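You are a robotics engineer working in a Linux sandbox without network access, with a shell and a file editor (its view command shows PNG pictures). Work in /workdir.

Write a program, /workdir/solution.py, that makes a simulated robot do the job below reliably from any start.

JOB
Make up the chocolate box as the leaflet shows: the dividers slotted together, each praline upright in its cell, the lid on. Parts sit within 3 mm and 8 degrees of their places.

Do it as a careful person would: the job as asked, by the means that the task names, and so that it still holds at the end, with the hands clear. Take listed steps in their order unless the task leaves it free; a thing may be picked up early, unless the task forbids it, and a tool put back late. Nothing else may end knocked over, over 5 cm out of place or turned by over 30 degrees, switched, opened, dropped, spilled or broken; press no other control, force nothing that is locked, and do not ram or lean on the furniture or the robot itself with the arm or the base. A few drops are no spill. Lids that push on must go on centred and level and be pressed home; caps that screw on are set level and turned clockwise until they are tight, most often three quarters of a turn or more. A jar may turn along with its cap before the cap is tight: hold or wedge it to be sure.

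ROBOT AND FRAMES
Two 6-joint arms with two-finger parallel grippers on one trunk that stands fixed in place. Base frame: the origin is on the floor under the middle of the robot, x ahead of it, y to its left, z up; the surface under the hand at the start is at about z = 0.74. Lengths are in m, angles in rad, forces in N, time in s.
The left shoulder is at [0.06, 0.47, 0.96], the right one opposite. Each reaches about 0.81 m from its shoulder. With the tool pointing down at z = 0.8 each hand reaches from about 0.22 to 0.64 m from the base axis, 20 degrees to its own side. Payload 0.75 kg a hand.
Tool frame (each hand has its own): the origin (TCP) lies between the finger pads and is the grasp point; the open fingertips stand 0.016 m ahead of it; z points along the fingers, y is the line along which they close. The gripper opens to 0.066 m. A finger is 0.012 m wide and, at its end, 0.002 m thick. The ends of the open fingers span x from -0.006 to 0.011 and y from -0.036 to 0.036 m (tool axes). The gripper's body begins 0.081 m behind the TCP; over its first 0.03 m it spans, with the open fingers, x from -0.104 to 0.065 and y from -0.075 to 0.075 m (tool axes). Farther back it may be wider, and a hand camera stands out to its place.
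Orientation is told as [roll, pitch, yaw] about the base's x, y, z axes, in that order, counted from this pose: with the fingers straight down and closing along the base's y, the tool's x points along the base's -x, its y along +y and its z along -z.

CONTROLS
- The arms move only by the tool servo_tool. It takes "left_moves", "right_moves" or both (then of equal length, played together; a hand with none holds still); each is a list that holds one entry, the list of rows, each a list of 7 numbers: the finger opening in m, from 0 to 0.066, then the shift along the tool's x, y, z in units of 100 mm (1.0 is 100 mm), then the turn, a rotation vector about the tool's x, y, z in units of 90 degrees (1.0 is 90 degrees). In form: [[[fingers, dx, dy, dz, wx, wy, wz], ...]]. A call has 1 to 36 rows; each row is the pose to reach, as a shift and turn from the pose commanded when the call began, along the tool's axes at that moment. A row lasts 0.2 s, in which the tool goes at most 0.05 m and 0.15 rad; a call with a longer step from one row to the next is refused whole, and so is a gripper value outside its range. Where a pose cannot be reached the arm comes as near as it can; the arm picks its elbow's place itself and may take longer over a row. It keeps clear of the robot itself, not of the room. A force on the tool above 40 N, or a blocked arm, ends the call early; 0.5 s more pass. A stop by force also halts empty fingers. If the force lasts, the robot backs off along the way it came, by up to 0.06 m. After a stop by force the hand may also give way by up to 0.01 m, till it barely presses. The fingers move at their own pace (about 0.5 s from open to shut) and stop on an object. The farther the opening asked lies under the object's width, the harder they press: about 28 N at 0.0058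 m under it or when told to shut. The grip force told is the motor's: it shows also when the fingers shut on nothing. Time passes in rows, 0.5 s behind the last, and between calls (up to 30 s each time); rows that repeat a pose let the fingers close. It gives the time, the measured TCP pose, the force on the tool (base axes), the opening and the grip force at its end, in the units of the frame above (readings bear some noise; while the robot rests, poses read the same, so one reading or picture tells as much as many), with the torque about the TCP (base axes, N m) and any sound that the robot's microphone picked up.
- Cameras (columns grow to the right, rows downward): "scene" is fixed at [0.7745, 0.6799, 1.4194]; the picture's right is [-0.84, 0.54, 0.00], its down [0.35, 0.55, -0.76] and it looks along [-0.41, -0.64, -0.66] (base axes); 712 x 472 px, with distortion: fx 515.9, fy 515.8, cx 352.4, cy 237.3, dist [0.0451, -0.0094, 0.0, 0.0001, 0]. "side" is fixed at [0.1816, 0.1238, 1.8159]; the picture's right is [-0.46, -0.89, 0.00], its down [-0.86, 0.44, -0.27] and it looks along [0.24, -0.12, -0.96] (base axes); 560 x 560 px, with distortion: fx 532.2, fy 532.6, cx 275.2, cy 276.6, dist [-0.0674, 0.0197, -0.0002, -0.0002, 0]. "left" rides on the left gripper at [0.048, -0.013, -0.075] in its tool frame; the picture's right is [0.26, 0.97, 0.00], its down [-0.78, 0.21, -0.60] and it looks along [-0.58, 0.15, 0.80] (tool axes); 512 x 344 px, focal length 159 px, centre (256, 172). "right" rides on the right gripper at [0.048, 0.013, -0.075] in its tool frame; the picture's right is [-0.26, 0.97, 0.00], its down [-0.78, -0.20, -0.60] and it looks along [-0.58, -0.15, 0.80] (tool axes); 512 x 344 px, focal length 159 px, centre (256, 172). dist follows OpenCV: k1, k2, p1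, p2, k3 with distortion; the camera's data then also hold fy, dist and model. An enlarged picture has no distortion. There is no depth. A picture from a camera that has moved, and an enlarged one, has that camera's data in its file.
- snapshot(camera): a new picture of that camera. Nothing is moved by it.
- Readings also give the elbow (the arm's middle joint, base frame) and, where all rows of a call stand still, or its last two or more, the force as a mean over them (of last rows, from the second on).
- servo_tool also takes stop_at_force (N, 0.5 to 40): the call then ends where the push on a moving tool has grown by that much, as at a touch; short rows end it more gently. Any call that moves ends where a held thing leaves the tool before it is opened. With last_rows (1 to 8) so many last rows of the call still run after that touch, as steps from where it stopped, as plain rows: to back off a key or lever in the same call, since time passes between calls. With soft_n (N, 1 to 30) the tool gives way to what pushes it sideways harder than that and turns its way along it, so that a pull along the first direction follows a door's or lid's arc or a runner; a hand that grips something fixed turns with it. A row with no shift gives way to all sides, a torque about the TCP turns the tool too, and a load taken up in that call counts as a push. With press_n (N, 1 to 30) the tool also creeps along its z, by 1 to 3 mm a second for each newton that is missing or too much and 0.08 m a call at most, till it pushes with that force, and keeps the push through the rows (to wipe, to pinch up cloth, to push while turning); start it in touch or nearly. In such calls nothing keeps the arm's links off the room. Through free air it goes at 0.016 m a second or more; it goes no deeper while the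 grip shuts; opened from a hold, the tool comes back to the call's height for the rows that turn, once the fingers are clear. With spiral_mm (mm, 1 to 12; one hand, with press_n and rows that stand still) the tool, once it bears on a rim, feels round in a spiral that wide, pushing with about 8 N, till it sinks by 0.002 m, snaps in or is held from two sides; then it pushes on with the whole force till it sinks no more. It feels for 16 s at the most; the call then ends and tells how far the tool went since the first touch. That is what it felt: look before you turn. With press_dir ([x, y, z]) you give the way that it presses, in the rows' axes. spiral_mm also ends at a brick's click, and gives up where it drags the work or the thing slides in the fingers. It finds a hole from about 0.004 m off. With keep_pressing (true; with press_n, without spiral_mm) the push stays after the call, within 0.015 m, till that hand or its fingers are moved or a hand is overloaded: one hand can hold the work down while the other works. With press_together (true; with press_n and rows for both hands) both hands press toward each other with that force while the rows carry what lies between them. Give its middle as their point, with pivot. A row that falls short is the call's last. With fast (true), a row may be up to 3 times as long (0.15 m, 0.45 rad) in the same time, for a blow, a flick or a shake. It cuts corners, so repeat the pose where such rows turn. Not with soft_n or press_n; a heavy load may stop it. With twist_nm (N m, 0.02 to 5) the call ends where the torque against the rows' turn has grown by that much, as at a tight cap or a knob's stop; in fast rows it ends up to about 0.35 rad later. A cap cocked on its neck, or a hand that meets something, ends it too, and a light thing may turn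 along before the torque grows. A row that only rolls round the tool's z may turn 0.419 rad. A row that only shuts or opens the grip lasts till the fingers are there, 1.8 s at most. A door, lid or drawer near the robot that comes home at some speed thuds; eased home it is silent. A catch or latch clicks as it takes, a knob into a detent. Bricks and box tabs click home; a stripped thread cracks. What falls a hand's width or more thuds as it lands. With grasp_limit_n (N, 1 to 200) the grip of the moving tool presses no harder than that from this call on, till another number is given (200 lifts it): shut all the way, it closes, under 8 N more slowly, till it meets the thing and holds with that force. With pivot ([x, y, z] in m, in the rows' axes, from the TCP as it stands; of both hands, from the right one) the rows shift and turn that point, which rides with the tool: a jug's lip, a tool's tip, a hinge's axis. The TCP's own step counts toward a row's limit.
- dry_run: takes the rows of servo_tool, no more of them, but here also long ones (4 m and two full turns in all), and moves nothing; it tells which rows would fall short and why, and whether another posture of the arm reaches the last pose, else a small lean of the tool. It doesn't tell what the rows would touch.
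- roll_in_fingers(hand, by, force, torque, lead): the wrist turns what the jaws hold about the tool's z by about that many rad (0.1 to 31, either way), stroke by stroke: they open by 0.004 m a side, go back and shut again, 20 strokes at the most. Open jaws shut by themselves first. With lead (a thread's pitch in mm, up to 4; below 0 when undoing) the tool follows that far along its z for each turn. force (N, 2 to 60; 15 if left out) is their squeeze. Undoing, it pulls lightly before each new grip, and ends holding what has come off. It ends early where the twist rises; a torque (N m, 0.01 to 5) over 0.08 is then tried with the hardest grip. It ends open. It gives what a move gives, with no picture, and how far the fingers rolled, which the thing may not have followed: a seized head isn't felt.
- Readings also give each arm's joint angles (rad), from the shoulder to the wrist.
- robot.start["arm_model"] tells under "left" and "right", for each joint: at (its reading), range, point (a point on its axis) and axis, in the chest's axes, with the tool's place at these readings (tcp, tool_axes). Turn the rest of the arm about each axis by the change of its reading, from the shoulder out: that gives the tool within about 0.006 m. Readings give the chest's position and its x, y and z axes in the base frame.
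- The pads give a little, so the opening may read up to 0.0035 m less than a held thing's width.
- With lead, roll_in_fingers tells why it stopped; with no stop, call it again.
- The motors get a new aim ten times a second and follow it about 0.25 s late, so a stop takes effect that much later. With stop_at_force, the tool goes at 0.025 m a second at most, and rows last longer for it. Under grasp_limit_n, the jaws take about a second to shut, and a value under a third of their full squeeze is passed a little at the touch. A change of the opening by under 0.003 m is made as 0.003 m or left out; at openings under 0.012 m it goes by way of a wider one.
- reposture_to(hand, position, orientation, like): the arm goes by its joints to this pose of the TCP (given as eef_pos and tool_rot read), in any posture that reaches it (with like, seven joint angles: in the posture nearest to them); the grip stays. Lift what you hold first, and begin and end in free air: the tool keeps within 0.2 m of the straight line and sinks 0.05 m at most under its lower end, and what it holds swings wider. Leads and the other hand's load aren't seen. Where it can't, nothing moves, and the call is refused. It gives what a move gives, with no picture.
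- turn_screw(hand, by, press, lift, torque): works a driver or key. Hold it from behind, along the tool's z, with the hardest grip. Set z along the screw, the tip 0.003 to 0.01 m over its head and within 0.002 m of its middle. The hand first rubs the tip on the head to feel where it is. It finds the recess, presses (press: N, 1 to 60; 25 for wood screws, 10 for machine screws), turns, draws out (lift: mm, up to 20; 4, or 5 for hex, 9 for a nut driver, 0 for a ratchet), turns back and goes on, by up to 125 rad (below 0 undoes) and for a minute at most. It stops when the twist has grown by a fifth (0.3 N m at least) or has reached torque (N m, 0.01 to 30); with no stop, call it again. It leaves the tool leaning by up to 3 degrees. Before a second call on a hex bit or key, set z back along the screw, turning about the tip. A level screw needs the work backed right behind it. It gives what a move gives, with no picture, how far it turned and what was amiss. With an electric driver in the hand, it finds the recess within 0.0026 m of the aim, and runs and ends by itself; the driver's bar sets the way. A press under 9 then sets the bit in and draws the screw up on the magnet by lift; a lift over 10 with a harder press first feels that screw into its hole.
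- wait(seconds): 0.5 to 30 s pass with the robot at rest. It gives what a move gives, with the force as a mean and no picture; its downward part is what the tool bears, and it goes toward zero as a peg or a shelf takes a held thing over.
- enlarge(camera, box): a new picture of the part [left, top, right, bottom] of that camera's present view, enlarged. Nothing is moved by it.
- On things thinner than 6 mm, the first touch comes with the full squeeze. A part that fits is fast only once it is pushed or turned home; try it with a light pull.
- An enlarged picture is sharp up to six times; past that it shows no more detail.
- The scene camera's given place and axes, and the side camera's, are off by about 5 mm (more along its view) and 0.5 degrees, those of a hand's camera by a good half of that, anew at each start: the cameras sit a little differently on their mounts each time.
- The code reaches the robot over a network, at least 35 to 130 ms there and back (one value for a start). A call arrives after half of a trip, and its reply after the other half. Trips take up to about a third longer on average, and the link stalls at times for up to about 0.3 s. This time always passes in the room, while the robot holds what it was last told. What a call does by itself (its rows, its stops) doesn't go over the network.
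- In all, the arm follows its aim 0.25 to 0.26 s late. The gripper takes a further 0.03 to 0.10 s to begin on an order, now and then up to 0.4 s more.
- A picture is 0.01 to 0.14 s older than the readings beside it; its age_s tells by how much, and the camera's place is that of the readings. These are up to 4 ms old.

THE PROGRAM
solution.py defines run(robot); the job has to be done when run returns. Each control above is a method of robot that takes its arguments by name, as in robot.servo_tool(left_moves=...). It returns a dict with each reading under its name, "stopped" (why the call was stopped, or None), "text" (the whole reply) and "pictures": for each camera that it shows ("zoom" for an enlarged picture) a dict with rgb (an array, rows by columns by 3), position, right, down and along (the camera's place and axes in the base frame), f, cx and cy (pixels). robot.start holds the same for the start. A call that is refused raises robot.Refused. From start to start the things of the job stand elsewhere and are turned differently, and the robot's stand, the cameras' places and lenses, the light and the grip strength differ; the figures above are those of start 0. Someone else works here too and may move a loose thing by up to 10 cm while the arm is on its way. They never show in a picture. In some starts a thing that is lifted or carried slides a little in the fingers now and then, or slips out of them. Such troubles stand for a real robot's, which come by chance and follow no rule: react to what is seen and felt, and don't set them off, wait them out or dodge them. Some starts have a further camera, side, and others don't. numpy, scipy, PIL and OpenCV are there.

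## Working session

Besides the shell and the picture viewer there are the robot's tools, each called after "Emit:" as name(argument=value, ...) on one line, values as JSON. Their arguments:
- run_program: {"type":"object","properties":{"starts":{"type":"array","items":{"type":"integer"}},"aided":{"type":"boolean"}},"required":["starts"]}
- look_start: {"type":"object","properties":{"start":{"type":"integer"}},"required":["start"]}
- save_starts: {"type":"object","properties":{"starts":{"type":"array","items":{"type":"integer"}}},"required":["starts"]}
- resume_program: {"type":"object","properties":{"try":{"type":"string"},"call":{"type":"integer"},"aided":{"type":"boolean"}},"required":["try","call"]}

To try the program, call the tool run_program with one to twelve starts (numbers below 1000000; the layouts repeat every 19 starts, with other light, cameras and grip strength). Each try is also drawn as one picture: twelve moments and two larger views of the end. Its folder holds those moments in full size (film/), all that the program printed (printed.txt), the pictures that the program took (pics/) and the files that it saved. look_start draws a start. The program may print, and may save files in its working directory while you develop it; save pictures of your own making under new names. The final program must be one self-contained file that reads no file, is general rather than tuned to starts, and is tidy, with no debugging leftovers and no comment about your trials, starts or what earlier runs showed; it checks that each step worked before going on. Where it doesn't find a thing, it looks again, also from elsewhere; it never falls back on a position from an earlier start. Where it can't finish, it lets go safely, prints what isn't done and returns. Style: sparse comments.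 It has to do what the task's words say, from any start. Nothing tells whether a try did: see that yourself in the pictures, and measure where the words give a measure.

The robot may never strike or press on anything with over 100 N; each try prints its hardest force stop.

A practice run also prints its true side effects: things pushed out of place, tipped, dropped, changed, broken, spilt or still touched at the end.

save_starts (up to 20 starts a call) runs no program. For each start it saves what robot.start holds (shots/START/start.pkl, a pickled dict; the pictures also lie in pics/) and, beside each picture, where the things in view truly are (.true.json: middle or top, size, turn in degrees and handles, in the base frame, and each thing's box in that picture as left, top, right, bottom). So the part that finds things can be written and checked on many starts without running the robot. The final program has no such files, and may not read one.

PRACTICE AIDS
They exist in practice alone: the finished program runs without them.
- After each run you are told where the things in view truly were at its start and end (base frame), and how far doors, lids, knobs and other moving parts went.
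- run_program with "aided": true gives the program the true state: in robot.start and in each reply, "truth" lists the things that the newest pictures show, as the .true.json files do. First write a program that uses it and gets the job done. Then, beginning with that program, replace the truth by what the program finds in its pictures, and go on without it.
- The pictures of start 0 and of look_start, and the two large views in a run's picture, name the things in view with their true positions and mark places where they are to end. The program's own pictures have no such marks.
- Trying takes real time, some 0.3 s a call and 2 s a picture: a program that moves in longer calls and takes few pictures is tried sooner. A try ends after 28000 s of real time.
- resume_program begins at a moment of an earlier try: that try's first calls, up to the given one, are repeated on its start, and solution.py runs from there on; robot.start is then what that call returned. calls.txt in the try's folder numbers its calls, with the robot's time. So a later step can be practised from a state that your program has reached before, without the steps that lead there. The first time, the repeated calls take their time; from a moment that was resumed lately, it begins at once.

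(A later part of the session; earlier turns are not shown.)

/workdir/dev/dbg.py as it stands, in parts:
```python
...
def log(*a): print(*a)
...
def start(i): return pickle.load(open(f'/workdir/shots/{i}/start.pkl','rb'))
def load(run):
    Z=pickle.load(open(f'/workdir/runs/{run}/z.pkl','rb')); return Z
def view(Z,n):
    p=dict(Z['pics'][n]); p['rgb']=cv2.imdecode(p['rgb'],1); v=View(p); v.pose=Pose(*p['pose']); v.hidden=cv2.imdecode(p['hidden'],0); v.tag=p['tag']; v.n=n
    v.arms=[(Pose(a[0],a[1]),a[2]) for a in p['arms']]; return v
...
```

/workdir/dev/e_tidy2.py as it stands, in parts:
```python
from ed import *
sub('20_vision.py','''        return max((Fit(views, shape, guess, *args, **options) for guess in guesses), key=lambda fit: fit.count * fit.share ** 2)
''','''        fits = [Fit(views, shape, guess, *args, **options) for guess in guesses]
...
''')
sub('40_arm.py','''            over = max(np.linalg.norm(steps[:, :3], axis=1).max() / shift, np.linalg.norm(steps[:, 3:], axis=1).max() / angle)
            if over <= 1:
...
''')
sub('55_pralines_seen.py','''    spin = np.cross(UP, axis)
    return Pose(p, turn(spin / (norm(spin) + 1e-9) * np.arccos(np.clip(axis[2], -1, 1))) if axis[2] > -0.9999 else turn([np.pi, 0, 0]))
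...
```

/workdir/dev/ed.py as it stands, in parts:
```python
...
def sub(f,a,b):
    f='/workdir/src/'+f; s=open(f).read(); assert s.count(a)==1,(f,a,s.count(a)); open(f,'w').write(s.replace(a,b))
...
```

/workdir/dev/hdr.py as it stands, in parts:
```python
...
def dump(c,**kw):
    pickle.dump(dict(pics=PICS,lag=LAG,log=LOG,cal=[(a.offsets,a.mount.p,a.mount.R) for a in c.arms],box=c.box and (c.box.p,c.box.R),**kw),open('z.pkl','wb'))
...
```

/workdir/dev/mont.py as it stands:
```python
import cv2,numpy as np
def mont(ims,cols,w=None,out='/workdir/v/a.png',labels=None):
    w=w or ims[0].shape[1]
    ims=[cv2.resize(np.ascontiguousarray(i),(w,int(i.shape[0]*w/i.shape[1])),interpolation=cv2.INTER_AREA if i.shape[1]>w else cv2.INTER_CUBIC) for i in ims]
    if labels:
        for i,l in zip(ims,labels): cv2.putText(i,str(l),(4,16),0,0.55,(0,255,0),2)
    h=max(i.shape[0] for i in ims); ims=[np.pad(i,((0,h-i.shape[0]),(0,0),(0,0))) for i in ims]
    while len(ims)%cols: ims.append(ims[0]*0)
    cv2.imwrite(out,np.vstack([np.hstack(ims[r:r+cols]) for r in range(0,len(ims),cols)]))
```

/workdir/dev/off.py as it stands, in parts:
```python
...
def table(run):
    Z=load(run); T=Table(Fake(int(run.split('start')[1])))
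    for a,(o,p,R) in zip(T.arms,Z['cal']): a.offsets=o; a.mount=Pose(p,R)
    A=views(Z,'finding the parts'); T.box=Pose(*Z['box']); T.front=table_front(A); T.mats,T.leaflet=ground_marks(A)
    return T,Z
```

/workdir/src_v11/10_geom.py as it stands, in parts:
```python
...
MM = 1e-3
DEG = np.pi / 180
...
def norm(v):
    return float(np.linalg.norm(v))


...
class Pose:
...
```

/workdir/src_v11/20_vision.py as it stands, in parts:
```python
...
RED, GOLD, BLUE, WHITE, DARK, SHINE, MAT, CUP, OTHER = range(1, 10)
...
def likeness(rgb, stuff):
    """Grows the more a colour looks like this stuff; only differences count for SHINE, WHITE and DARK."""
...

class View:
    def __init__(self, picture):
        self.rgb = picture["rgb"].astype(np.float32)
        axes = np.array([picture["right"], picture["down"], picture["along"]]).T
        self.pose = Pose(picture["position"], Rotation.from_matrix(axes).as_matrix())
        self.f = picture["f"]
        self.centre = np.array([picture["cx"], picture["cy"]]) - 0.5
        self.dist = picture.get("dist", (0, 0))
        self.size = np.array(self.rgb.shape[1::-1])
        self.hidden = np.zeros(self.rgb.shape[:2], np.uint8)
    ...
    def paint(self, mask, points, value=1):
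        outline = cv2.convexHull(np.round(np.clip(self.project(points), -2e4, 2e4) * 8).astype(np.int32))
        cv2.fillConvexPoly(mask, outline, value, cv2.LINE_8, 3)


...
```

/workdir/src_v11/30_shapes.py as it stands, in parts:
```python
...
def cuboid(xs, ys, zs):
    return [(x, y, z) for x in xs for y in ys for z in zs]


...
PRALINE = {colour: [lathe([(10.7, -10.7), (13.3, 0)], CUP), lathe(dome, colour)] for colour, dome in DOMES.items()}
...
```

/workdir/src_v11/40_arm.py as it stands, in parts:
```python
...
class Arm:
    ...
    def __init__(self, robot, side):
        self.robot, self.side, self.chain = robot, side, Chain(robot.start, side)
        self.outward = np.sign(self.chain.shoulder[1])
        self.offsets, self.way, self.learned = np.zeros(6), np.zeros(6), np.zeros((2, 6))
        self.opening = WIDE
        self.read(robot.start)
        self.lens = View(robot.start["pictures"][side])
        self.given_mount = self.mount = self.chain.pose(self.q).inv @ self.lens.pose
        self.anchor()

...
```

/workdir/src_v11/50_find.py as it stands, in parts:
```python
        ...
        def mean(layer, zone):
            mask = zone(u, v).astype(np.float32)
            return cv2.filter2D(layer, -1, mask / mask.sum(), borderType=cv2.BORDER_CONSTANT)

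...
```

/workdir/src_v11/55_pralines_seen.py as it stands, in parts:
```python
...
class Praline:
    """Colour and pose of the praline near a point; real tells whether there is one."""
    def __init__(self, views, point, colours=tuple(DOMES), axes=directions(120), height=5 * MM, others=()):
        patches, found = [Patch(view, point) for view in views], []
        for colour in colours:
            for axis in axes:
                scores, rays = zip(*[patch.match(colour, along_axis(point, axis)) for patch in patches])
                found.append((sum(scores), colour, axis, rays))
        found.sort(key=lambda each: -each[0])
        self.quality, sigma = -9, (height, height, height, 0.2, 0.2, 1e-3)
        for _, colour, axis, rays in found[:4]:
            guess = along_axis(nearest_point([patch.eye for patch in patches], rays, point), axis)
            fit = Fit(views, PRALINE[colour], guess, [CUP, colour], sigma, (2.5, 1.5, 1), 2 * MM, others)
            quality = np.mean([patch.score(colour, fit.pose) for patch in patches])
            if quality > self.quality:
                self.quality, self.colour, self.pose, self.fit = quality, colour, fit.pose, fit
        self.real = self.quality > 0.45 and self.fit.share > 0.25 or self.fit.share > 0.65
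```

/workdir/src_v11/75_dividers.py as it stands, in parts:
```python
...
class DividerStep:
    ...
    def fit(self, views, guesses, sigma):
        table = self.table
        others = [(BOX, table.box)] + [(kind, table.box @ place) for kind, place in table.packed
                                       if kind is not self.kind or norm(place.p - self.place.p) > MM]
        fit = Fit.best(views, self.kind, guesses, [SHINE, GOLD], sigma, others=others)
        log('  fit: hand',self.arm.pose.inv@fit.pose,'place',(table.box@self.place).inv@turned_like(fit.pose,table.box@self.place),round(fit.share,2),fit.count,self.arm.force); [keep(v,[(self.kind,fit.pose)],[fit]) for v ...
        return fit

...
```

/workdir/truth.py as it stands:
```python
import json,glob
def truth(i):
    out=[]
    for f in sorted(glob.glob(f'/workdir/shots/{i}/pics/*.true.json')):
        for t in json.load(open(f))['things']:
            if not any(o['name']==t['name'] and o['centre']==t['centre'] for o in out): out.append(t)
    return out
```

```bash
cd /workdir/dev; cat > t_cup2.py <<'E'
from dbg import *
import collections
EX=pickle.load(open('ex.pkl','rb'))
S=collections.defaultdict(list)
for e in EX:
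    if not(e['q']>.45 and e['share']>.25 or e['share']>.44): continue
    if e['tilt']>14: 
        continue
    for n in e['ns']:
        v=view(dict(pics=e['pics']),n)
        side=0 if norm(v.arms[0][0].p-v.pose.p)<norm(v.arms[1][0].p-v.pose.p) else 1
        pose=Pose(e['p']); m=np.zeros(v.rgb.shape[:2],np.uint8); v.paint(m,pose@PRALINE[e['colour']][0].corners); v.paint(m,pose@PRALINE[e['colour']][1].corners,0)
        m=cv2.erode(m,np.ones((5,5)))>0
        g=np.ones_like(m,np.uint8); v.paint(g,pose@(np.array(cuboid((-22,22),(-22,22),(-11,11)))*MM),0); g=(g>0)&(v.hidden==0)
        if m.sum()<20: continue
        def f(c): l=np.log(c+12); return np.c_[l[:,0]-l[:,1],l[:,1]-l[:,2],c.max(1)]
        c=f(v.rgb[m]); G=f(v.rgb[g]); 
        S[e['run'],side].append(np.r_[np.median(c,0),np.median(c[:,0]-.8*c[:,1]),likeness(v.rgb[m],CUP).mean(),np.median(G,0),np.median(G[:,0]-.8*G[:,1])])
np.set_printoptions(precision=3)
R=[(k,np.median(a,0),np.min(a,0),np.max(a,0)) for k,a in S.items()]
R.sort(key=lambda r:r[1][3])
for k,m,lo,hi in R[:12]+R[12:-12:8]+R[-12:]: print(k,'cup',m[:5],'ground',m[5:],'groundbrown range',lo[8].round(3),hi[8].round(3))
E
python3 t_cup2.py
```

```text
('043_start183', 1) cup [ 0.059  0.033 20.5    0.019  0.741] ground [ -0.173  -0.041 151.     -0.138] groundbrown range -0.141 -0.112
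('033_start116', 1) cup [ 0.037  0.    18.5    0.036  0.786] ground [ -0.171  -0.066 129.5    -0.117] groundbrown range -0.119 -0.104
('034_start116', 1) cup [ 0.037  0.    20.     0.04   0.825] ground [ -0.171  -0.066 129.5    -0.117] groundbrown range -0.121 -0.107
('036_start117', 1) cup [ 0.196  0.178 27.5    0.044  0.634] ground [ -0.031   0.088 135.     -0.101] groundbrown range -0.103 -0.086
('033_start117', 1) cup [ 0.188  0.169 27.     0.044  0.614] ground [ -0.029   0.091 137.     -0.098] groundbrown range -0.103 -0.084
('036_start132', 1) cup [ 0.135  0.092 27.     0.048  0.627] ground [ -0.101   0.    143.     -0.097] groundbrown range -0.102 -0.092
('034_start117', 1) cup [ 0.19   0.172 26.     0.05   0.637] ground [ -0.031   0.089 137.     -0.1  ] groundbrown range -0.103 -0.084
('035_start132', 1) cup [ 0.128  0.091 21.5    0.05   0.756] ground [ -0.1     0.    142.     -0.097] groundbrown range -0.103 -0.065
('043_start184', 1) cup [ 0.137  0.099 17.     0.055  0.865] ground [ -0.089   0.017 115.     -0.103] groundbrown range -0.105 -0.08
('034_start120', 1) cup [ 0.115  0.072 32.     0.058  0.546] ground [ -0.099  -0.006 158.     -0.093] groundbrown range -0.096 -0.07
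('043_start188', 1) cup [ 0.087  0.035 17.5    0.058  0.861] ground [ -0.13   -0.04  124.     -0.096] groundbrown range -0.099 -0.085
('043_start190', 1) cup [ 0.119  0.07  26.5    0.06   0.699] ground [ -0.106  -0.006 146.     -0.101] groundbrown range -0.107 -0.089
('043_start186', 1) cup [ 0.107  0.064 28.     0.061  0.58 ] ground [ -0.1    -0.012 158.     -0.089] groundbrown range -0.094 -0.064
('037_start138', 1) cup [ 0.158  0.109 27.     0.069  0.679] ground [ -0.072   0.027 136.     -0.091] groundbrown range -0.096 -0.053
('033_start115', 1) cup [ 0.148  0.106 25.     0.075  0.727] ground [ -0.08    0.011 135.5    -0.086] groundbrown range -0.09 -0.043
('034_start119', 1) cup [ 0.168  0.092 34.5    0.085  0.641] ground [ -0.057   0.007 158.5    -0.061] groundbrown range -0.066 -0.027
('035_start131', 1) cup [ 0.156  0.071 24.5    0.091  0.779] ground [ -0.058   0.    126.     -0.054] groundbrown range -0.058 -0.037
('040_start158', 1) cup [ 0.141  0.056 32.5    0.1    0.692] ground [ -0.071  -0.023 155.5    -0.053] groundbrown range -0.057 -0.042
('036_start132', 0) cup [ 0.204  0.113 28.     0.104  0.704] ground [  0.038   0.118 179.5    -0.054] groundbrown range -0.071 -0.043
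('036_start129', 0) cup [ 0.212  0.108 17.     0.118  0.947] ground [ -0.065   0.026 121.5    -0.084] groundbrown range -0.088 -0.08
('043_start193', 1) cup [ 0.154  0.051 29.5    0.12   0.805] ground [ -0.054  -0.023 149.5    -0.035] groundbrown range -0.038 0.001
('040_start149', 1) cup [ 0.19   0.081 29.5    0.123  0.786] ground [ -0.028   0.011 132.5    -0.035] groundbrown range -0.039 -0.006
('036_start117', 0) cup [ 0.271  0.201 20.5    0.124  0.873] ground [  0.187   0.278 149.5    -0.036] groundbrown range -0.06 -0.027
('036_start125', 0) cup [ 0.211  0.088 22.     0.125  0.868] ground [ -0.055  -0.008 128.     -0.043] groundbrown range -0.051 -0.026
('037_start143', 1) cup [ 0.166  0.052 25.5    0.125  0.794] ground [ -0.052  -0.021 135.     -0.035] groundbrown range -0.038 -0.017
('043_start182', 0) cup [ 0.264  0.187 23.5    0.125  0.776] ground [  0.151   0.246 151.5    -0.045] groundbrown range -0.047 -0.044
('035_start128', 1) cup [ 0.157  0.039 23.     0.127  0.879] ground [  0.031   0.061 138.5    -0.031] groundbrown range -0.044 -0.01
('037_start145', 1) cup [ 0.185  0.04  28.5    0.13   0.825] ground [ -0.068  -0.042 148.     -0.033] groundbrown range -0.035 -0.005
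('036_start125', 1) cup [ 0.193  0.073 25.     0.132  0.862] ground [ -0.036   0.    130.     -0.034] groundbrown range -0.037 -0.022
('035_start125', 1) cup [ 0.196  0.077 24.     0.132  0.871] ground [ -0.034   0.    135.     -0.03 ] groundbrown range -0.037 -0.0
('043_start189', 1) cup [ 0.204  0.08  25.5    0.132  0.825] ground [ -0.064  -0.03  148.     -0.035] groundbrown range -0.044 -0.004
('040_start160', 0) cup [ 0.307  0.193 19.     0.151  0.9  ] ground [  0.13    0.239 151.     -0.055] groundbrown range -0.063 -0.047
```

```bash
cd /workdir; cat src/60_cell.py; sed -n 1,112p src/50_find.py
```

```text
# ---------------------------------------------------------------- the robot at its table

HIGH = 0.87
CALIBRATION_VIEWS = [(0, 0, 0, 0.27), (0.5, 0, 0.8, 0.2), (0.5, 0.25, -1.0, 0.28), (0, 0.1, -1.5, 0.25),
                     (-0.5, 0, -0.8, 0.2), (-0.5, 0.25, 1.0, 0.28), (0, 0.1, 1.5, 0.2), (0, 0.35, 0, 0.22)]
SURVEY_POINTS = [(0.3, 0.52), (0.5, 0.52), (0.54, 0.28), (0.4, 0.36), (0.26, 0.33), (0.27, 0.17), (0.34, 0.04), (0.52, 0.05)]


def lowest(pose):
    return min((pose @ hull)[:, 2].min() for hull in HAND_HULLS + finger_hulls(WIDE))


def corners(shape, pose):
    return pose @ np.vstack([part.corners for part in shape])


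def level(pose, z):
    return flat(*pose.p[:2], z, pose.yaw)


def turned_like(pose, model):
    """The one of a symmetric thing's two poses that lies nearer to the model's."""
    return pose if pose.R[:, 0] @ model.R[:, 0] >= 0 else pose @ flat(0, 0, 0, np.pi)


class Cell:
    def __init__(self, robot):
        self.robot = robot
        self.left, self.right = self.arms = [Arm(robot, side) for side in ("left", "right")]
        self.fixed_cameras = [name for name in ("scene", "side") if name in robot.start["pictures"]]
        self.box = None

    def view_of(self, picture, arm=None):
        view = View(picture)
        if arm:
            view.q = arm.chain.joints(view.pose @ arm.given_mount.inv, arm.q)
            view.q = arm.q if view.q is None else view.q
            view.pose = arm.chain.pose(view.q + arm.offsets) @ arm.mount
        self.mask(view, arm)
        PICS.append(dict(picture,rgb=cv2.imencode('.png',picture['rgb'],[16,6])[1],pose=(view.pose.p,view.pose.R),hidden=cv2.imencode('.png',view.hidden)[1],tag=(getattr(self,'tag',''),arm and arm.side),arms=[(a.pose.p,a.pose.R,a.gap) for a in self.arms])); view.n=len(PICS)-1  #DBG
        return view

    def mask(self, view, arm):
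        view.hidden[:] = 0
        for each in self.arms:
            hulls = [view.pose @ arm.mount.inv @ hull for hull in finger_hulls(arm.gap)] if each is arm else each.hulls()
            for hull in hulls:
                if view.depth(hull).min() > (-1 if each is arm else 0):
                    view.paint(view.hidden, hull)

    def look(self, arm):
        return self.view_of(self.robot.snapshot(camera=arm.side)["pictures"][arm.side], arm)

    def look_fixed(self):
        return [self.view_of(self.robot.snapshot(camera=name)["pictures"][name]) for name in self.fixed_cameras]

    def zoom(self, arm, points, margin=8 * MM):
        lens = arm.lens
        lens.pose = arm.camera
        depth = np.maximum(lens.depth(points), 0.04)[:, None]
        pixels, spare = lens.project(points), margin * lens.f / depth
        low, high = np.clip((pixels - spare).min(0), 0, lens.size), np.clip((pixels + spare).max(0), 0, lens.size)
        half = lens.size / 2 * np.clip(((high - low) / lens.size).max(), 1 / 6, 1)
        middle = np.clip((low + high) / 2, half, lens.size - half)
        box = [int(round(v)) for v in (*(middle - half), *(middle + half))]
        return self.view_of(self.robot.enlarge(camera=arm.side, box=box)["pictures"]["zoom"], arm)

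    def viewpoint(self, arm, target, distance, side=0.0, slant=0.0, roll=0.0, ahead=0.15):
        """A pose from which the hand's camera sees the target; more slanted and farther off as the reach demands."""
        for far in distance * np.array([1, 1.25, 1.55, 1.9]):
            spot, poses = arm.mount.p + far * np.array([-np.sin(ahead), 0, np.cos(ahead)]), []
            for lean in np.arange(0, 1.2, 0.05):
                R = about_z(arm.bearing(target) + side) @ turn([0, -lean, 0]) @ pointing_down(roll)
                pose = Pose(target - R @ spot, R)
                if len(poses) <= round(slant / 0.05) and lowest(pose) > TABLE + 0.065 and arm.can(pose, 0.57):
                    poses.append(pose)
            if poses:
                return poses[-1]
        return None

    def travel(self, arm, goal, **options):
        """Up, across and down, clear of everything on the table."""
        reach = 0.015 if min(lowest(goal), lowest(arm.pose)) < TABLE + 0.055 else 0.1
        if norm((goal.p - arm.pose.p)[:2]) < reach and norm(turn_of(goal.R @ arm.pose.R.T)) < 0.15:
            return arm.line(goal, **options)
        self.rise(arm)
        arm.swing(goal + UP * max(0, HIGH - 0.05 - lowest(goal)))
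        if lowest(goal) < HIGH - 0.05:
            arm.line(goal, **options)

    def visit(self, arm, pose):
        """Goes to a viewpoint, if there is one; tells whether the hand got there."""
        try:
            return pose is not None and not self.travel(arm, pose)
        except Stopped:
            return False

    def rise(self, arm):
        missing = HIGH - 0.05 - lowest(arm.pose)
        if missing > 5 * MM:
            arm.line(arm.pose + UP * missing)

    def park(self, arm):
        pose = Pose(arm.chain.shoulder + [0.25, 0, 0.02], pointing_down(0))
        if norm(pose.p - arm.pose.p) > 0.03:
            self.travel(arm, pose)

    def calibrate(self):
        """Finds the box, and from several views of it the joints' offsets and the cameras' mounts."""
        for arm in self.arms:
            self.park(arm)
        candidates = box_candidates(self.look_fixed())
        for _ in range(7):
            for arm in self.arms:
                arm.offsets, arm.mount = np.zeros(6), arm.given_mount
            candidates = candidates or box_candidates(self.survey())
            if candidates:
                self.box, sightings = candidates.pop(0), []
                # The last round shows that the box has not been moved meanwhile.
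                rounds = (self.left, 8, 5), (self.right, 8, 5), (self.left, 2, 1)
                if all(self.calibrate_arm(arm, sightings, views) >= needed for arm, views, needed in rounds):
                    return
                candidates = box_candidates(self.look_fixed()) if len(sightings) > 2 else candidates
        raise Trouble("the box is not found")

    def calibrate_arm(self, arm, sightings, count):
        """Adds sightings of the box; tells how many of them agree with the rest."""
        tips, before, misfit = [], len(sightings), np.zeros(0)
        for number, (side, slant, roll, distance) in enumerate(CALIBRATION_VIEWS[:count]):
            if not self.visit(arm, self.viewpoint(arm, self.box.p + UP * RIM / 2, distance, side, slant, roll)):
                continue
            if count > 2 and len(tips) < 3:
                tips.append(self.zoom(arm, corners(fingertips(arm.gap), arm.pose + arm.pose.R[:, 2] * 0.008), 0))
                self.find_fingertips(arm, tips)
            view = self.look(arm)
            guesses = [self.box] if len(sightings) > before else box_candidates([view])
            fits = [Fit([view], BOX, turned_like(guess, self.box), [RED], FREE, (20, 12, 6, 3), 4 * MM)
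                    for guess in guesses if norm(guess.p - self.box.p) < 0.13]
            fit = max(fits, key=lambda f: f.share, default=None)
            log('cal',arm.side,number,view.n,fit and (fit.pose,round(fit.share,2)))  #DBG
            if fit and fit.share > 0.5:
                view = self.zoom(arm, corners(BOX, fit.pose))
                fit = Fit([view], BOX, fit.pose, [RED], FREE, (4, 2, 1))
                log('   ',view.n,fit.pose,round(fit.share,2),fit.count)  #DBG
                if fit.share > 0.7 and fit.count > 150:
                    spread = np.linalg.inv(fit.info + 1e-3 * np.eye(6)) + np.diag([0.4 * MM] * 3 + [0.08 * DEG] * 3) ** 2
                    sightings.append((arm, view.q, view.pose.inv @ fit.pose, np.linalg.cholesky(np.linalg.inv(spread)).T))
                    misfit = self.adjust(sightings)
                    log('    misfit',misfit.round(1))  #DBG
            if number >= 2 and len(sightings) == before or (misfit > 8).any():
                break
        self.park(arm)
        return 0 if (misfit > 8).any() else (misfit[before:] < 3).sum()

    def find_fingertips(self, arm, views):
        tip = np.array(cuboid((-14, 18), (-8, 12), (3, 24))) * MM + [0, arm.gap / 2, 0]
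        for view in views:
            view.pose = arm.given_mount
            view.hidden[:] = 1
            for s in (-1, 1):
                view.paint(view.hidden, tip * [1, s, 1], 0)
        fit = Fit(views, fingertips(arm.gap), Pose(), [DARK], [4 * MM] * 3 + [1e-4] * 3, (5, 3, 1.5, 1), 0.7 * MM)
        log('tips',fit.pose,round(fit.share,2))  #DBG
        arm.mount_guess = (fit.pose.inv @ arm.given_mount, 0.4 * MM) if fit.share > 0.6 else (arm.given_mount, 3 * MM)

    def adjust(self, sightings):
        arms = [arm for arm in self.arms if any(s[0] is arm for s in sightings)]
        scale = np.concatenate([[3 * DEG] * 6 + [arm.mount_guess[1]] * 3 + [0.3 * DEG] * 3 for arm in arms]
                               + [[0.1, 0.1, 0.5]])
        guess = self.box

        def misses(x):
            values = x * scale
            for arm, own in zip(arms, values[:-3].reshape(-1, 12)):
                arm.offsets, arm.mount = own[:6], moved(own[6:]) @ arm.mount_guess[0]
            self.box = flat(*(guess.p[:2] + values[-3:-1]), TABLE, guess.yaw + values[-1])
            return np.concatenate([weight @ ((arm.chain.pose(q + arm.offsets) @ arm.mount @ seen).inv @ self.box).vector
                                   for arm, q, seen, weight in sightings] + [x])

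        x = least_squares(misses, np.zeros(len(scale)), loss="soft_l1", f_scale=2, diff_step=None, ftol=1e-4).x
        return np.sqrt((misses(x)[:-len(x)].reshape(-1, 6) ** 2).mean(1))

    def survey(self, arms=None):
        views = []
        for arm in arms or self.arms:
            for x, y in SURVEY_POINTS:
                if self.visit(arm, self.viewpoint(arm, np.array([x, y * arm.outward, TABLE]), 0.3)):
                    views.append(self.look(arm))
            self.park(arm)
        return views


# ---------------------------------------------------------------- finding things on the table

CELL = 2 * MM
GRID = np.dstack(np.meshgrid(np.arange(0.16, 0.78, CELL), np.arange(-0.68, 0.76, CELL), indexing="ij"))
STANDING = (0.02, 0.02, 0.5 * MM, 0.003, 0.003, 0.2)
FREE = (0.02, 0.02, 0.02, 0.08, 0.08, 0.2)


def rectified(view, z):
    """The picture as seen from above at height z, and how much each cell of it counts."""
    points = np.dstack([GRID, np.full(GRID.shape[:2], z)])
    pixels, depth = view.project(points), view.depth(points)
    steep = (view.pose.p[2] - z) / np.linalg.norm(points - view.pose.p, axis=-1)
    detail = np.minimum(view.f * CELL / np.maximum(depth, 0.05), 1.5)
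    return view.colours(pixels), view.shows(pixels) * (depth > 0.05) * (steep > 0.4) * detail ** 2 * steep ** 3


def overhead(views, z, *measures):
    totals, weights = np.zeros((len(measures), *GRID.shape[:2])), 1e-3
    for view in views:
        rgb, weight = rectified(view, z)
        for total, measure in zip(totals, measures):
            total += weight * (measure(rgb) if callable(measure) else likeness(rgb, measure))
        weights = weights + weight
    return (totals / weights).astype(np.float32)


def footprint(pose, length, width):
    local = (GRID - pose.p[:2]) @ pose.R[:2, :2]
    return (np.abs(local) < np.array([length, width]) * MM / 2).all(-1)


def matches(score, z, count, apart, yaws=np.arange(0, 180, 5) * DEG):
    """Best places of a pattern; score gets a function that averages a map over a zone of the pattern."""
    x, y = np.meshgrid(*[np.arange(-55, 56) * CELL / MM] * 2, indexing="ij")
    best, best_yaw = np.full(GRID.shape[:2], -9.0), np.zeros(GRID.shape[:2])
    for yaw in yaws:
        u, v = np.abs(x * np.cos(yaw) + y * np.sin(yaw)), np.abs(y * np.cos(yaw) - x * np.sin(yaw))

        def mean(layer, zone):
            mask = zone(u, v).astype(np.float32)
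            return cv2.filter2D(layer, -1, mask / mask.sum(), borderType=cv2.BORDER_CONSTANT)

        mean.yaw = yaw
        value = score(mean)
        best_yaw[value > best] = yaw
        best = np.maximum(best, value)
    found = []
    for _ in range(count):
        at = np.unravel_index(best.argmax(), best.shape)
        found.append((float(best[at]), flat(*GRID[at], z, best_yaw[at])))
        best[np.linalg.norm(GRID - GRID[at], axis=-1) < apart] = -9
    return found


def border(length, width, inner, outer):
    def zone(u, v):
        beyond = np.maximum(u - length / 2, v - width / 2)
        return (beyond > inner) & (beyond < outer)
    return zone


def ribbon(u, v):
    return (u < 80) & (v < 7)


def box_candidates(views, packed=False):
    red, gold = overhead(views, TABLE + RIM / 2, RED, GOLD)

    def score(mean):
        value = mean(red, border(163, 83, -5, 3)) - mean(red, border(163, 83, 15, 25))
        return value if packed else value - mean(red + gold, lambda u, v: (u < 55) & (v < 15))

    return [pose for value, pose in matches(score, TABLE, 3, 0.06) if value > 0.2]


def lid_candidates(views):
    red, gold = overhead(views, BOARD + LID_HEIGHT, RED, GOLD)

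    def score(mean):
        return np.minimum(mean(gold, ribbon) - mean(gold, lambda u, v: (u < 80) & (v > 22) & (v < 38)),
                          2 * (mean(red, border(168, 88, -4, 1)) - mean(red, border(168, 88, 15, 25))))

    return [pose for value, pose in matches(score, BOARD, 2, 0.06) if value > 0.2]


def divider_candidates(views, length, clear):
    gold, mat = overhead(views, BOARD + DIVIDER_HEIGHT - MM, GOLD, MAT)
    gold = ramp(gold, 0.04, 0.2) * clear

    def beside(u, v):
        return (u < length / 2) & (v > 15) & (v < 22)

    def score(mean):
        def strip(low, high):
            return mean(gold, lambda u, v: (u >= low) & (u < high) & (v < 2.1))

        along = np.min([strip(k * length / 6, (k + 1) * length / 6) for k in range(3)], 0)
        return (along - strip(length / 2 + 3, length / 2 + 13) - mean(gold, beside)) * ramp(mean(mat, beside), 0.1, 0.4)

    log('div',[(round(v,2),(p.p[:2]*1e3).astype(int).tolist()) for v,p in matches(score, BOARD, 2 if length>100 else 5, 0.04, np.arange(0, 180, 3) * DEG)])  #DBG
    return [pose for value, pose in matches(score, BOARD, 3, 0.04, np.arange(0, 180, 3) * DEG) if value > 0.55]


def oddness(rgb):
    """How much a place differs from the ground around it."""
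    ground = cv2.medianBlur(rgb.astype(np.uint8), 31) + 12.0
    change = np.log((rgb + 12.0) / ground)
    tint = np.linalg.norm(change - change.mean(-1, keepdims=True), axis=-1)
    return np.maximum.reduce([ramp(tint, 0.15, 0.3), ramp(change.mean(-1), -0.45, -0.75), ramp(change[..., 2], 0.1, 0.3)])
```

```bash
cd /workdir/dev; cat > t_cup3.py <<'E'
from dbg import *
import os
np.set_printoptions(precision=3)
def tint(rgb):
    c=rgb[(rgb.min(-1)>60)&(rgb.max(-1)<240)]; l=np.log(c+12.0); return np.median(l@[1,-1.8,.8]),np.median(l@[0,1,-1]),len(c)/rgb[...,0].size
R={}
for f in sorted(glob.glob('/workdir/shots/*/start.pkl')):
    s=pickle.load(open(f,'rb')); i=int(f.split('/')[-2])
    R[i]={k:tint(p['rgb']) for k,p in s['pictures'].items()}
for k in ('scene','side','left','right'):
    a=np.array([r[k] for r in R.values() if k in r]); print(k,len(a),'mean',a.mean(0),'sd',a.std(0),'min',a.min(0),'max',a.max(0))
G={}
for d in sorted(glob.glob('/workdir/runs/0[34][0-9]_start*')):
    r=os.path.basename(d)
    if int(r[:3])<33 or not os.path.exists(d+'/z.pkl'): continue
    Z=load(r)
    for side in ('left','right'):
        T=np.array([tint(cv2.imdecode(p['rgb'],1)) for p in Z['pics'][:60] if p['tag'][1]==side and p['f']<170])
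        if len(T): G[r,side]=T
pickle.dump(G,open('tint.pkl','wb'))
for k in sorted(G,key=lambda k:np.median(G[k][:,0]))[::12]: print(k,len(G[k]),np.median(G[k],0),G[k].std(0),G[k][0])
E
python3 t_cup3.py; ls ../shots | wc -l
```

```text
scene 19 mean [-0.031  0.052  0.706] sd [0.02  0.072 0.069] min [-0.066 -0.021  0.541] max [0.016 0.255 0.784]
side 19 mean [-0.022  0.06   0.781] sd [0.019 0.071 0.045] min [-0.053 -0.062  0.706] max [0.018 0.194 0.851]
left 19 mean [-0.039  0.131  0.604] sd [0.022 0.072 0.034] min [-0.096  0.     0.541] max [-0.002  0.249  0.661]
right 19 mean [-0.036  0.036  0.616] sd [0.018 0.039 0.066] min [-0.083 -0.043  0.39 ] max [-0.008  0.105  0.684]
('043_start183', 'right') 16 [-0.1    0.039  0.582] [0.012 0.058 0.037] [-0.098  0.138  0.585]
('036_start117', 'right') 16 [-0.067  0.167  0.593] [0.009 0.05  0.051] [-0.07   0.193  0.547]
('035_start126', 'right') 16 [-0.058  0.026  0.634] [0.008 0.038 0.031] [-0.056  0.058  0.64 ]
('036_start121', 'left') 18 [-0.054  0.078  0.579] [0.007 0.059 0.061] [-0.059  0.069  0.609]
('035_start127', 'left') 18 [-0.05  0.09  0.64] [0.005 0.064 0.05 ] [-0.055  0.049  0.655]
('037_start136', 'right') 16 [-0.043  0.019  0.629] [0.01  0.042 0.039] [-0.042  0.055  0.62 ]
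('043_start187', 'right') 16 [-0.04   0.06   0.604] [0.011 0.043 0.067] [-0.04   0.064  0.439]
('039_start5', 'right') 16 [-0.036  0.072  0.629] [0.01  0.039 0.034] [-0.033  0.078  0.648]
('035_start130', 'left') 18 [-0.032  0.035  0.602] [0.005 0.063 0.039] [-0.033  0.01   0.652]
('036_start121', 'right') 16 [-0.029  0.095  0.584] [0.011 0.058 0.065] [-0.029  0.106  0.552]
('037_start144', 'right') 16 [-0.02   0.074  0.641] [0.012 0.037 0.032] [-0.02   0.123  0.605]
('039_start2', 'left') 18 [-0.016  0.102  0.594] [0.005 0.055 0.048] [-0.018  0.159  0.61 ]
('035_start134', 'left') 18 [-0.012  0.119  0.62 ] [0.007 0.058 0.049] [-0.015  0.119  0.656]
('037_start145', 'right') 16 [0.005 0.029 0.63 ] [0.012 0.045 0.033] [0.005 0.093 0.626]
19
```

Emit:
save_starts(starts=[183])

```text
shots/183: start.pkl, pics/000_scene.true.json, pics/000_right.true.json, pics/000_left.true.json, pics/000_side.true.json
```

```bash
cd /workdir/dev; cat > t_cup4.py <<'E'
from dbg import *
import os,multiprocessing as mp
np.set_printoptions(precision=3)
EX=pickle.load(open('ex.pkl','rb')); G=pickle.load(open('tint.pkl','rb'))
def job(i):
    e=EX[i]; vs=[view(dict(pics=e['pics']),n) for n in e['ns']]
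    for v in vs:
        t=G[e['run'],v.tag[1]][0,0]; v.rgb*=np.exp([0,(t+.03)/1.8,0]).astype(np.float32)
    s=Praline(vs,e['point']); return i,t,s.colour,s.pose.p,s.pose.tilt/DEG,s.quality,s.fit.share
def sel(e):
    t=G[e['run'],'right'][0,0]
    return t<-.058 or t>-.01 or e['q']<.65
I=[i for i,e in enumerate(EX) if sel(e)]; print(len(I))
with mp.Pool(2) as p: R=p.map(job,I)
pickle.dump(R,open('cup4.pkl','wb'))
for i,t,c,p,tilt,q,sh in R:
    e=EX[i]
    if e['q']<.62 and (e['share']>.1 or sh>.1) or q<.62 and sh>.1 or c!=e['colour'] and sh>.2: print(e['run'],e['ns'],round(t,3),'|',e['colour'],e['tilt'],e['q'],e['share'],'->',c,round(tilt),round(q,2),round(sh,2),((p-e['p'])*1e3).round(1))
A=np.array([(t,EX[i]['q'],q,EX[i]['share'],sh) for i,t,c,p,tilt,q,sh in R if EX[i]['share']>.3])
print(A[A[:,0]<-.05].mean(0),A[A[:,0]>-.015].mean(0))
E
OMP_NUM_THREADS=1 timeout 570 python3 t_cup4.py
```

```text
380
033_start115 [139, 140] -0.047 | 3 1 0.56 0.71 -> 3 1 0.57 0.71 [-0. -0.  0.]
033_start116 [87, 88] -0.064 | 1 73 0.21 0.11 -> 1 50 0.23 0.13 [ 1.1  2.  -1.3]
033_start117 [66, 67] -0.071 | 3 1 0.57 0.68 -> 3 1 0.63 0.71 [ 0. -0. -0.]
033_start117 [70, 71] -0.071 | 3 178 0.56 0.47 -> 3 178 0.75 0.49 [-0.1 -0.1  0.1]
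033_start117 [72, 73] -0.071 | 4 5 0.6 0.57 -> 4 5 0.61 0.56 [0.  0.  0.1]
033_start117 [159, 160] -0.071 | 4 74 0.52 0.85 -> 4 74 0.59 0.86 [0. 0. 0.]
033_start119 [74, 75] -0.021 | 4 2 0.63 0.53 -> 4 2 0.62 0.53 [ 0.  0. -0.]
033_start119 [138, 139] -0.021 | 4 0 0.62 0.84 -> 4 0 0.61 0.85 [ 0. -0. -0.]
033_start119 [151, 152] -0.021 | 4 74 0.57 0.71 -> 4 74 0.56 0.71 [0. 0. 0.]
034_start116 [72, 73] -0.064 | 4 16 0.11 0.11 -> 4 15 0.11 0.12 [-0.1 -0.   0. ]
034_start116 [91, 92] -0.064 | 4 69 -0.45 0.09 -> 4 92 -0.45 0.12 [0.3 1.6 0.4]
034_start117 [66, 67] -0.07 | 3 3 0.55 0.61 -> 3 3 0.61 0.65 [ 0.1 -0.   0. ]
034_start117 [70, 71] -0.07 | 3 179 0.55 0.59 -> 4 178 0.74 0.69 [-0.   0.1 -0.1]
034_start117 [72, 73] -0.07 | 4 6 0.56 0.46 -> 4 6 0.57 0.48 [-0.   0.  -0.1]
034_start117 [153, 154] -0.07 | 4 74 0.51 0.8 -> 4 74 0.59 0.8 [ 0. -0. -0.]
034_start119 [150, 151] -0.021 | 4 90 0.6 0.8 -> 4 90 0.59 0.79 [-0. -0.  0.]
034_start119 [153, 154] -0.021 | 4 2 0.62 0.62 -> 4 2 0.61 0.62 [-0. -0.  0.]
034_start121 [70, 71] -0.03 | 4 5 0.6 0.55 -> 4 5 0.6 0.55 [ 0.  0. -0.]
034_start121 [162, 163] -0.03 | 3 1 0.59 0.77 -> 3 1 0.59 0.76 [-0. -0.  0.]
035_start125 [70, 71] 0.005 | 1 21 -0.06 0.45 -> 1 21 -0.08 0.45 [-0.3 -0.3  0.4]
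035_start126 [72, 73] -0.056 | 4 130 0.52 0.75 -> 4 130 0.64 0.75 [-0.  0. -0.]
035_start128 [76, 77] -0.008 | 4 62 0.1 0.12 -> 4 62 0.1 0.11 [-0. -0. -0.]
036_start117 [161, 162] -0.034 | 4 75 0.44 0.8 -> 4 75 0.44 0.8 [ 0. -0.  0.]
036_start117 [164, 165] -0.034 | 4 0 0.57 0.72 -> 4 1 0.57 0.74 [-0.   0.1  0.1]
036_start117 [168, 169] -0.034 | 4 2 0.54 0.8 -> 4 2 0.54 0.81 [-0.  0.  0.]
036_start132 [82, 83] -0.046 | 2 12 -0.2 0.33 -> 2 12 -0.21 0.34 [-0.  -0.1  0.1]
036_start132 [169, 170] -0.027 | 3 94 0.63 0.58 -> 3 94 0.62 0.58 [ 0. -0. -0.]
036_start132 [172, 173] -0.027 | 3 11 0.5 0.39 -> 3 7 0.5 0.41 [ 0.6 -1.1  0.4]
037_start136 [151, 152] -0.042 | 4 76 0.59 0.82 -> 4 76 0.61 0.82 [-0.  0.  0.]
037_start138 [147, 148] -0.045 | 4 91 0.61 0.78 -> 4 91 0.64 0.79 [-0.  0.  0.]
037_start143 [68, 69] -0.003 | 4 10 0.14 0.21 -> 4 9 0.13 0.19 [0.  0.1 0.1]
037_start143 [82, 83] -0.003 | 4 77 0.09 0.11 -> 4 82 0.08 0.1 [ 0.2  1.9 -4.9]
040_start157 [154, 155] -0.028 | 4 74 0.54 0.71 -> 4 74 0.54 0.71 [-0.  0. -0.]
040_start160 [70, 71] -0.031 | 1 21 -0.07 0.46 -> 1 21 -0.08 0.46 [-0.  -0.   0.1]
042_start210 [142, 143] -0.048 | 4 2 0.6 0.77 -> 4 2 0.61 0.78 [ 0. -0.  0.]
043_start183 [72, 73] -0.098 | 4 124 0.17 0.45 -> 4 130 0.62 0.53 [-0.8  0.8  1.4]
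043_start183 [85, 86] -0.098 | 4 125 0.18 0.48 -> 4 130 0.67 0.6 [-0.6  0.6  1.1]
043_start183 [194, 195] -0.098 | 4 125 0.19 0.52 -> 4 130 0.64 0.66 [-0.7  0.7  1.2]
043_start183 [202, 203] -0.098 | 1 46 -0.05 0.12 -> 1 34 0.02 0.08 [-2.   2.  -3.3]
043_start186 [74, 75] -0.054 | 4 2 0.59 0.63 -> 4 2 0.61 0.66 [ 0.   0.1 -0.1]
043_start187 [72, 73] -0.04 | 4 1 0.58 0.8 -> 4 3 0.59 0.77 [0. 0. 0.]
043_start193 [149, 150] 0.001 | 4 76 0.58 0.88 -> 4 76 0.57 0.87 [-0.  0.  0.]
[-0.067  0.779  0.822  0.685  0.707] [-0.001  0.868  0.847  0.706  0.704]
```

```bash
cd /workdir/dev; cat > e_tint.py <<'E'
from ed import *
sub('20_vision.py','''class View:
''','''def colour_balance(rgb):
    """Gains that take the green or purple cast out of a camera's picture of the table."""
    lit = np.log(rgb[rgb.min(-1) >= np.median(rgb.min(-1))] + 12.0)
    cast = np.median(lit @ [1, -1.8, 0.8]) + 0.03
    return np.exp([0, np.clip(cast / 1.8, -0.05, 0.05), 0], dtype=np.float32)


class View:
''')
sub('40_arm.py','''        self.lens = View(robot.start["pictures"][side])
''','''        self.lens = View(robot.start["pictures"][side])
        self.balance = colour_balance(self.lens.rgb)
''')
sub('60_cell.py','''        if arm:
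            view.q = arm.chain''','''        if arm:
            view.rgb *= arm.balance
            view.q = arm.chain''')
sub('55_pralines_seen.py','self.real = self.quality > 0.45 and self.fit.share > 0.25 or self.fit.share > 0.65','self.real = self.fit.share > 0.25 and self.quality + self.fit.share > 0.65')
E
python3 e_tint.py; cat > t_cup5.py <<'E'
from dbg import *
np.set_printoptions(precision=3)
def tint(rgb):
    c=rgb[(rgb.min(-1)>60)&(rgb.max(-1)<240)]; l=np.log(c+12.0); return np.median(l@[1,-1.8,.8])
for f in sorted(glob.glob('/workdir/shots/*/start.pkl')):
    s=pickle.load(open(f,'rb')); i=int(f.split('/')[-2])
    print(i,[(round((tint(s['pictures'][k]['rgb'])+.03)/1.8,3),round(float(np.log(colour_balance(s['pictures'][k]['rgb'].astype(np.float32))[1])),3)) for k in ('left','right')])
E
python3 t_cup5.py | sed 's/np.float64//g'; cd ..; grep -h '^take' runs/0[34][0-9]_*/log.txt | awk '{q=$(NF-1); s=$NF; if (q<0.55 || s<0.35) print}' | head -40
```

```text
0 [((-0.016), -0.015), ((-0.014), -0.013)]
1 [((-0.004), -0.005), ((0.0), 0.002)]
10 [((-0.004), -0.006), ((-0.0), 0.001)]
11 [((0.007), 0.008), ((-0.003), -0.002)]
12 [((0.002), 0.002), ((0.005), 0.005)]
13 [((0.015), 0.014), ((0.011), 0.015)]
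14 [((0.0), -0.004), ((0.012), 0.014)]
15 [((-0.009), -0.007), ((0.001), 0.004)]
16 [((-0.037), -0.038), ((-0.029), -0.025)]
17 [((-0.012), -0.012), ((-0.009), -0.004)]
18 [((-0.026), -0.026), ((-0.004), -0.004)]
183 [((-0.007), -0.008), ((-0.04), -0.041)]
2 [((0.007), 0.007), ((0.001), 0.006)]
3 [((0.004), 0.002), ((-0.018), -0.016)]
4 [((-0.005), -0.007), ((-0.001), -0.001)]
5 [((-0.008), -0.01), ((-0.001), 0.002)]
6 [((0.001), -0.001), ((0.005), 0.002)]
7 [((-0.011), -0.013), ((-0.006), -0.004)]
8 [((-0.007), -0.008), ((-0.017), -0.016)]
9 [((0.01), 0.01), ((0.001), 0.005)]
take 4 155 [-1.71 -1.32  1.79] 129 0.13 0.82
take 4 161 [-1.5  -2.23  2.14] 128 0.19 0.85
take 4 164 [-0.45 -0.15  0.75] 75 0.08 0.82
take 4 167 [-0.32 -0.03  1.21] 0 0.31 0.86
take 4 143 [-0.72 -0.97  1.  ] 2 0.48 0.86
take 4 142 [-1.49 -0.36  1.39] 1 0.28 0.84
take 4 147 [-0.86 -0.84  1.42] 1 -0.02 0.89
take 4 180 [-0.7  -0.18  1.43] 2 0.25 0.87
take 4 139 [-0.74 -0.49  0.46] 1 0.24 0.8
take 4 153 [-0.3  -0.08  1.49] 1 0.5 0.87
take 4 157 [-0.38 -0.69  1.37] 1 0.48 0.79
take 4 144 [-0.69 -0.49  1.13] 7 0.07 0.81
take 4 168 [-0.66 -0.42  1.53] 2 0.02 0.8
take 3 173 [-1.01  1.87  0.73] 137 0.51 0.67
take 4 184 [-0.7   0.05  1.23] 4 0.45 0.73
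take 4 136 [-0.85 -0.07  1.32] 0 0.32 0.9
take 4 136 [-0.82  0.09  0.94] 0 0.53 0.86
take 4 146 [-0.3  -2.74  1.48] 128 0.09 0.83
take 4 136 [-0.87 -0.37  1.13] 1 0.2 0.8
take 4 146 [-0.58 -0.82  1.16] 12 0.19 0.75
take 4 149 [-1.19 -1.04  1.47] 2 0.29 0.81
take 4 138 [ 0.08 -0.29  0.51] 3 0.52 0.88
take 4 148 [-0.07 -0.25  0.9 ] 1 0.41 0.83
take 4 138 [-0.82 -0.41  0.96] 1 -0.06 0.75
take 4 148 [-18.23 -10.45  -0.  ] 0 -0.37 0.0
take 4 152 [-2.   -1.46  0.73] 1 0.2 0.8
take 4 144 [0.48 0.48 0.38] 4 0.44 0.84
take 4 148 [-0.11 -0.14  0.74] 5 0.45 0.83
take 4 140 [-0.   0.2  1.2] 1 0.43 0.91
take 4 173 [-0.91 -0.28  1.09] 0 0.15 0.86
take 4 189 [-1.01  0.02  0.96] 0 0.27 0.78
take 4 152 [-0.34 -0.2   1.05] 1 0.36 0.86
take 4 142 [-1.67 -0.38  1.98] 1 -0.12 0.76
take 4 152 [-1.38 -1.51  1.16] 1 0.28 0.83
take 4 151 [-0.44  0.09  1.18] 4 0.46 0.84
take 4 140 [0.15 0.09 1.05] 4 0.46 0.91
take 4 146 [-1.32 -0.25  1.09] 1 0.19 0.8
take 4 162 [-0.93 -0.66  1.8 ] 1 0.2 0.75
take 4 146 [ 0.33 -0.31  0.49] 5 0.35 0.77
take 4 142 [-0.74 -0.09  1.75] 1 0.16 0.82
```

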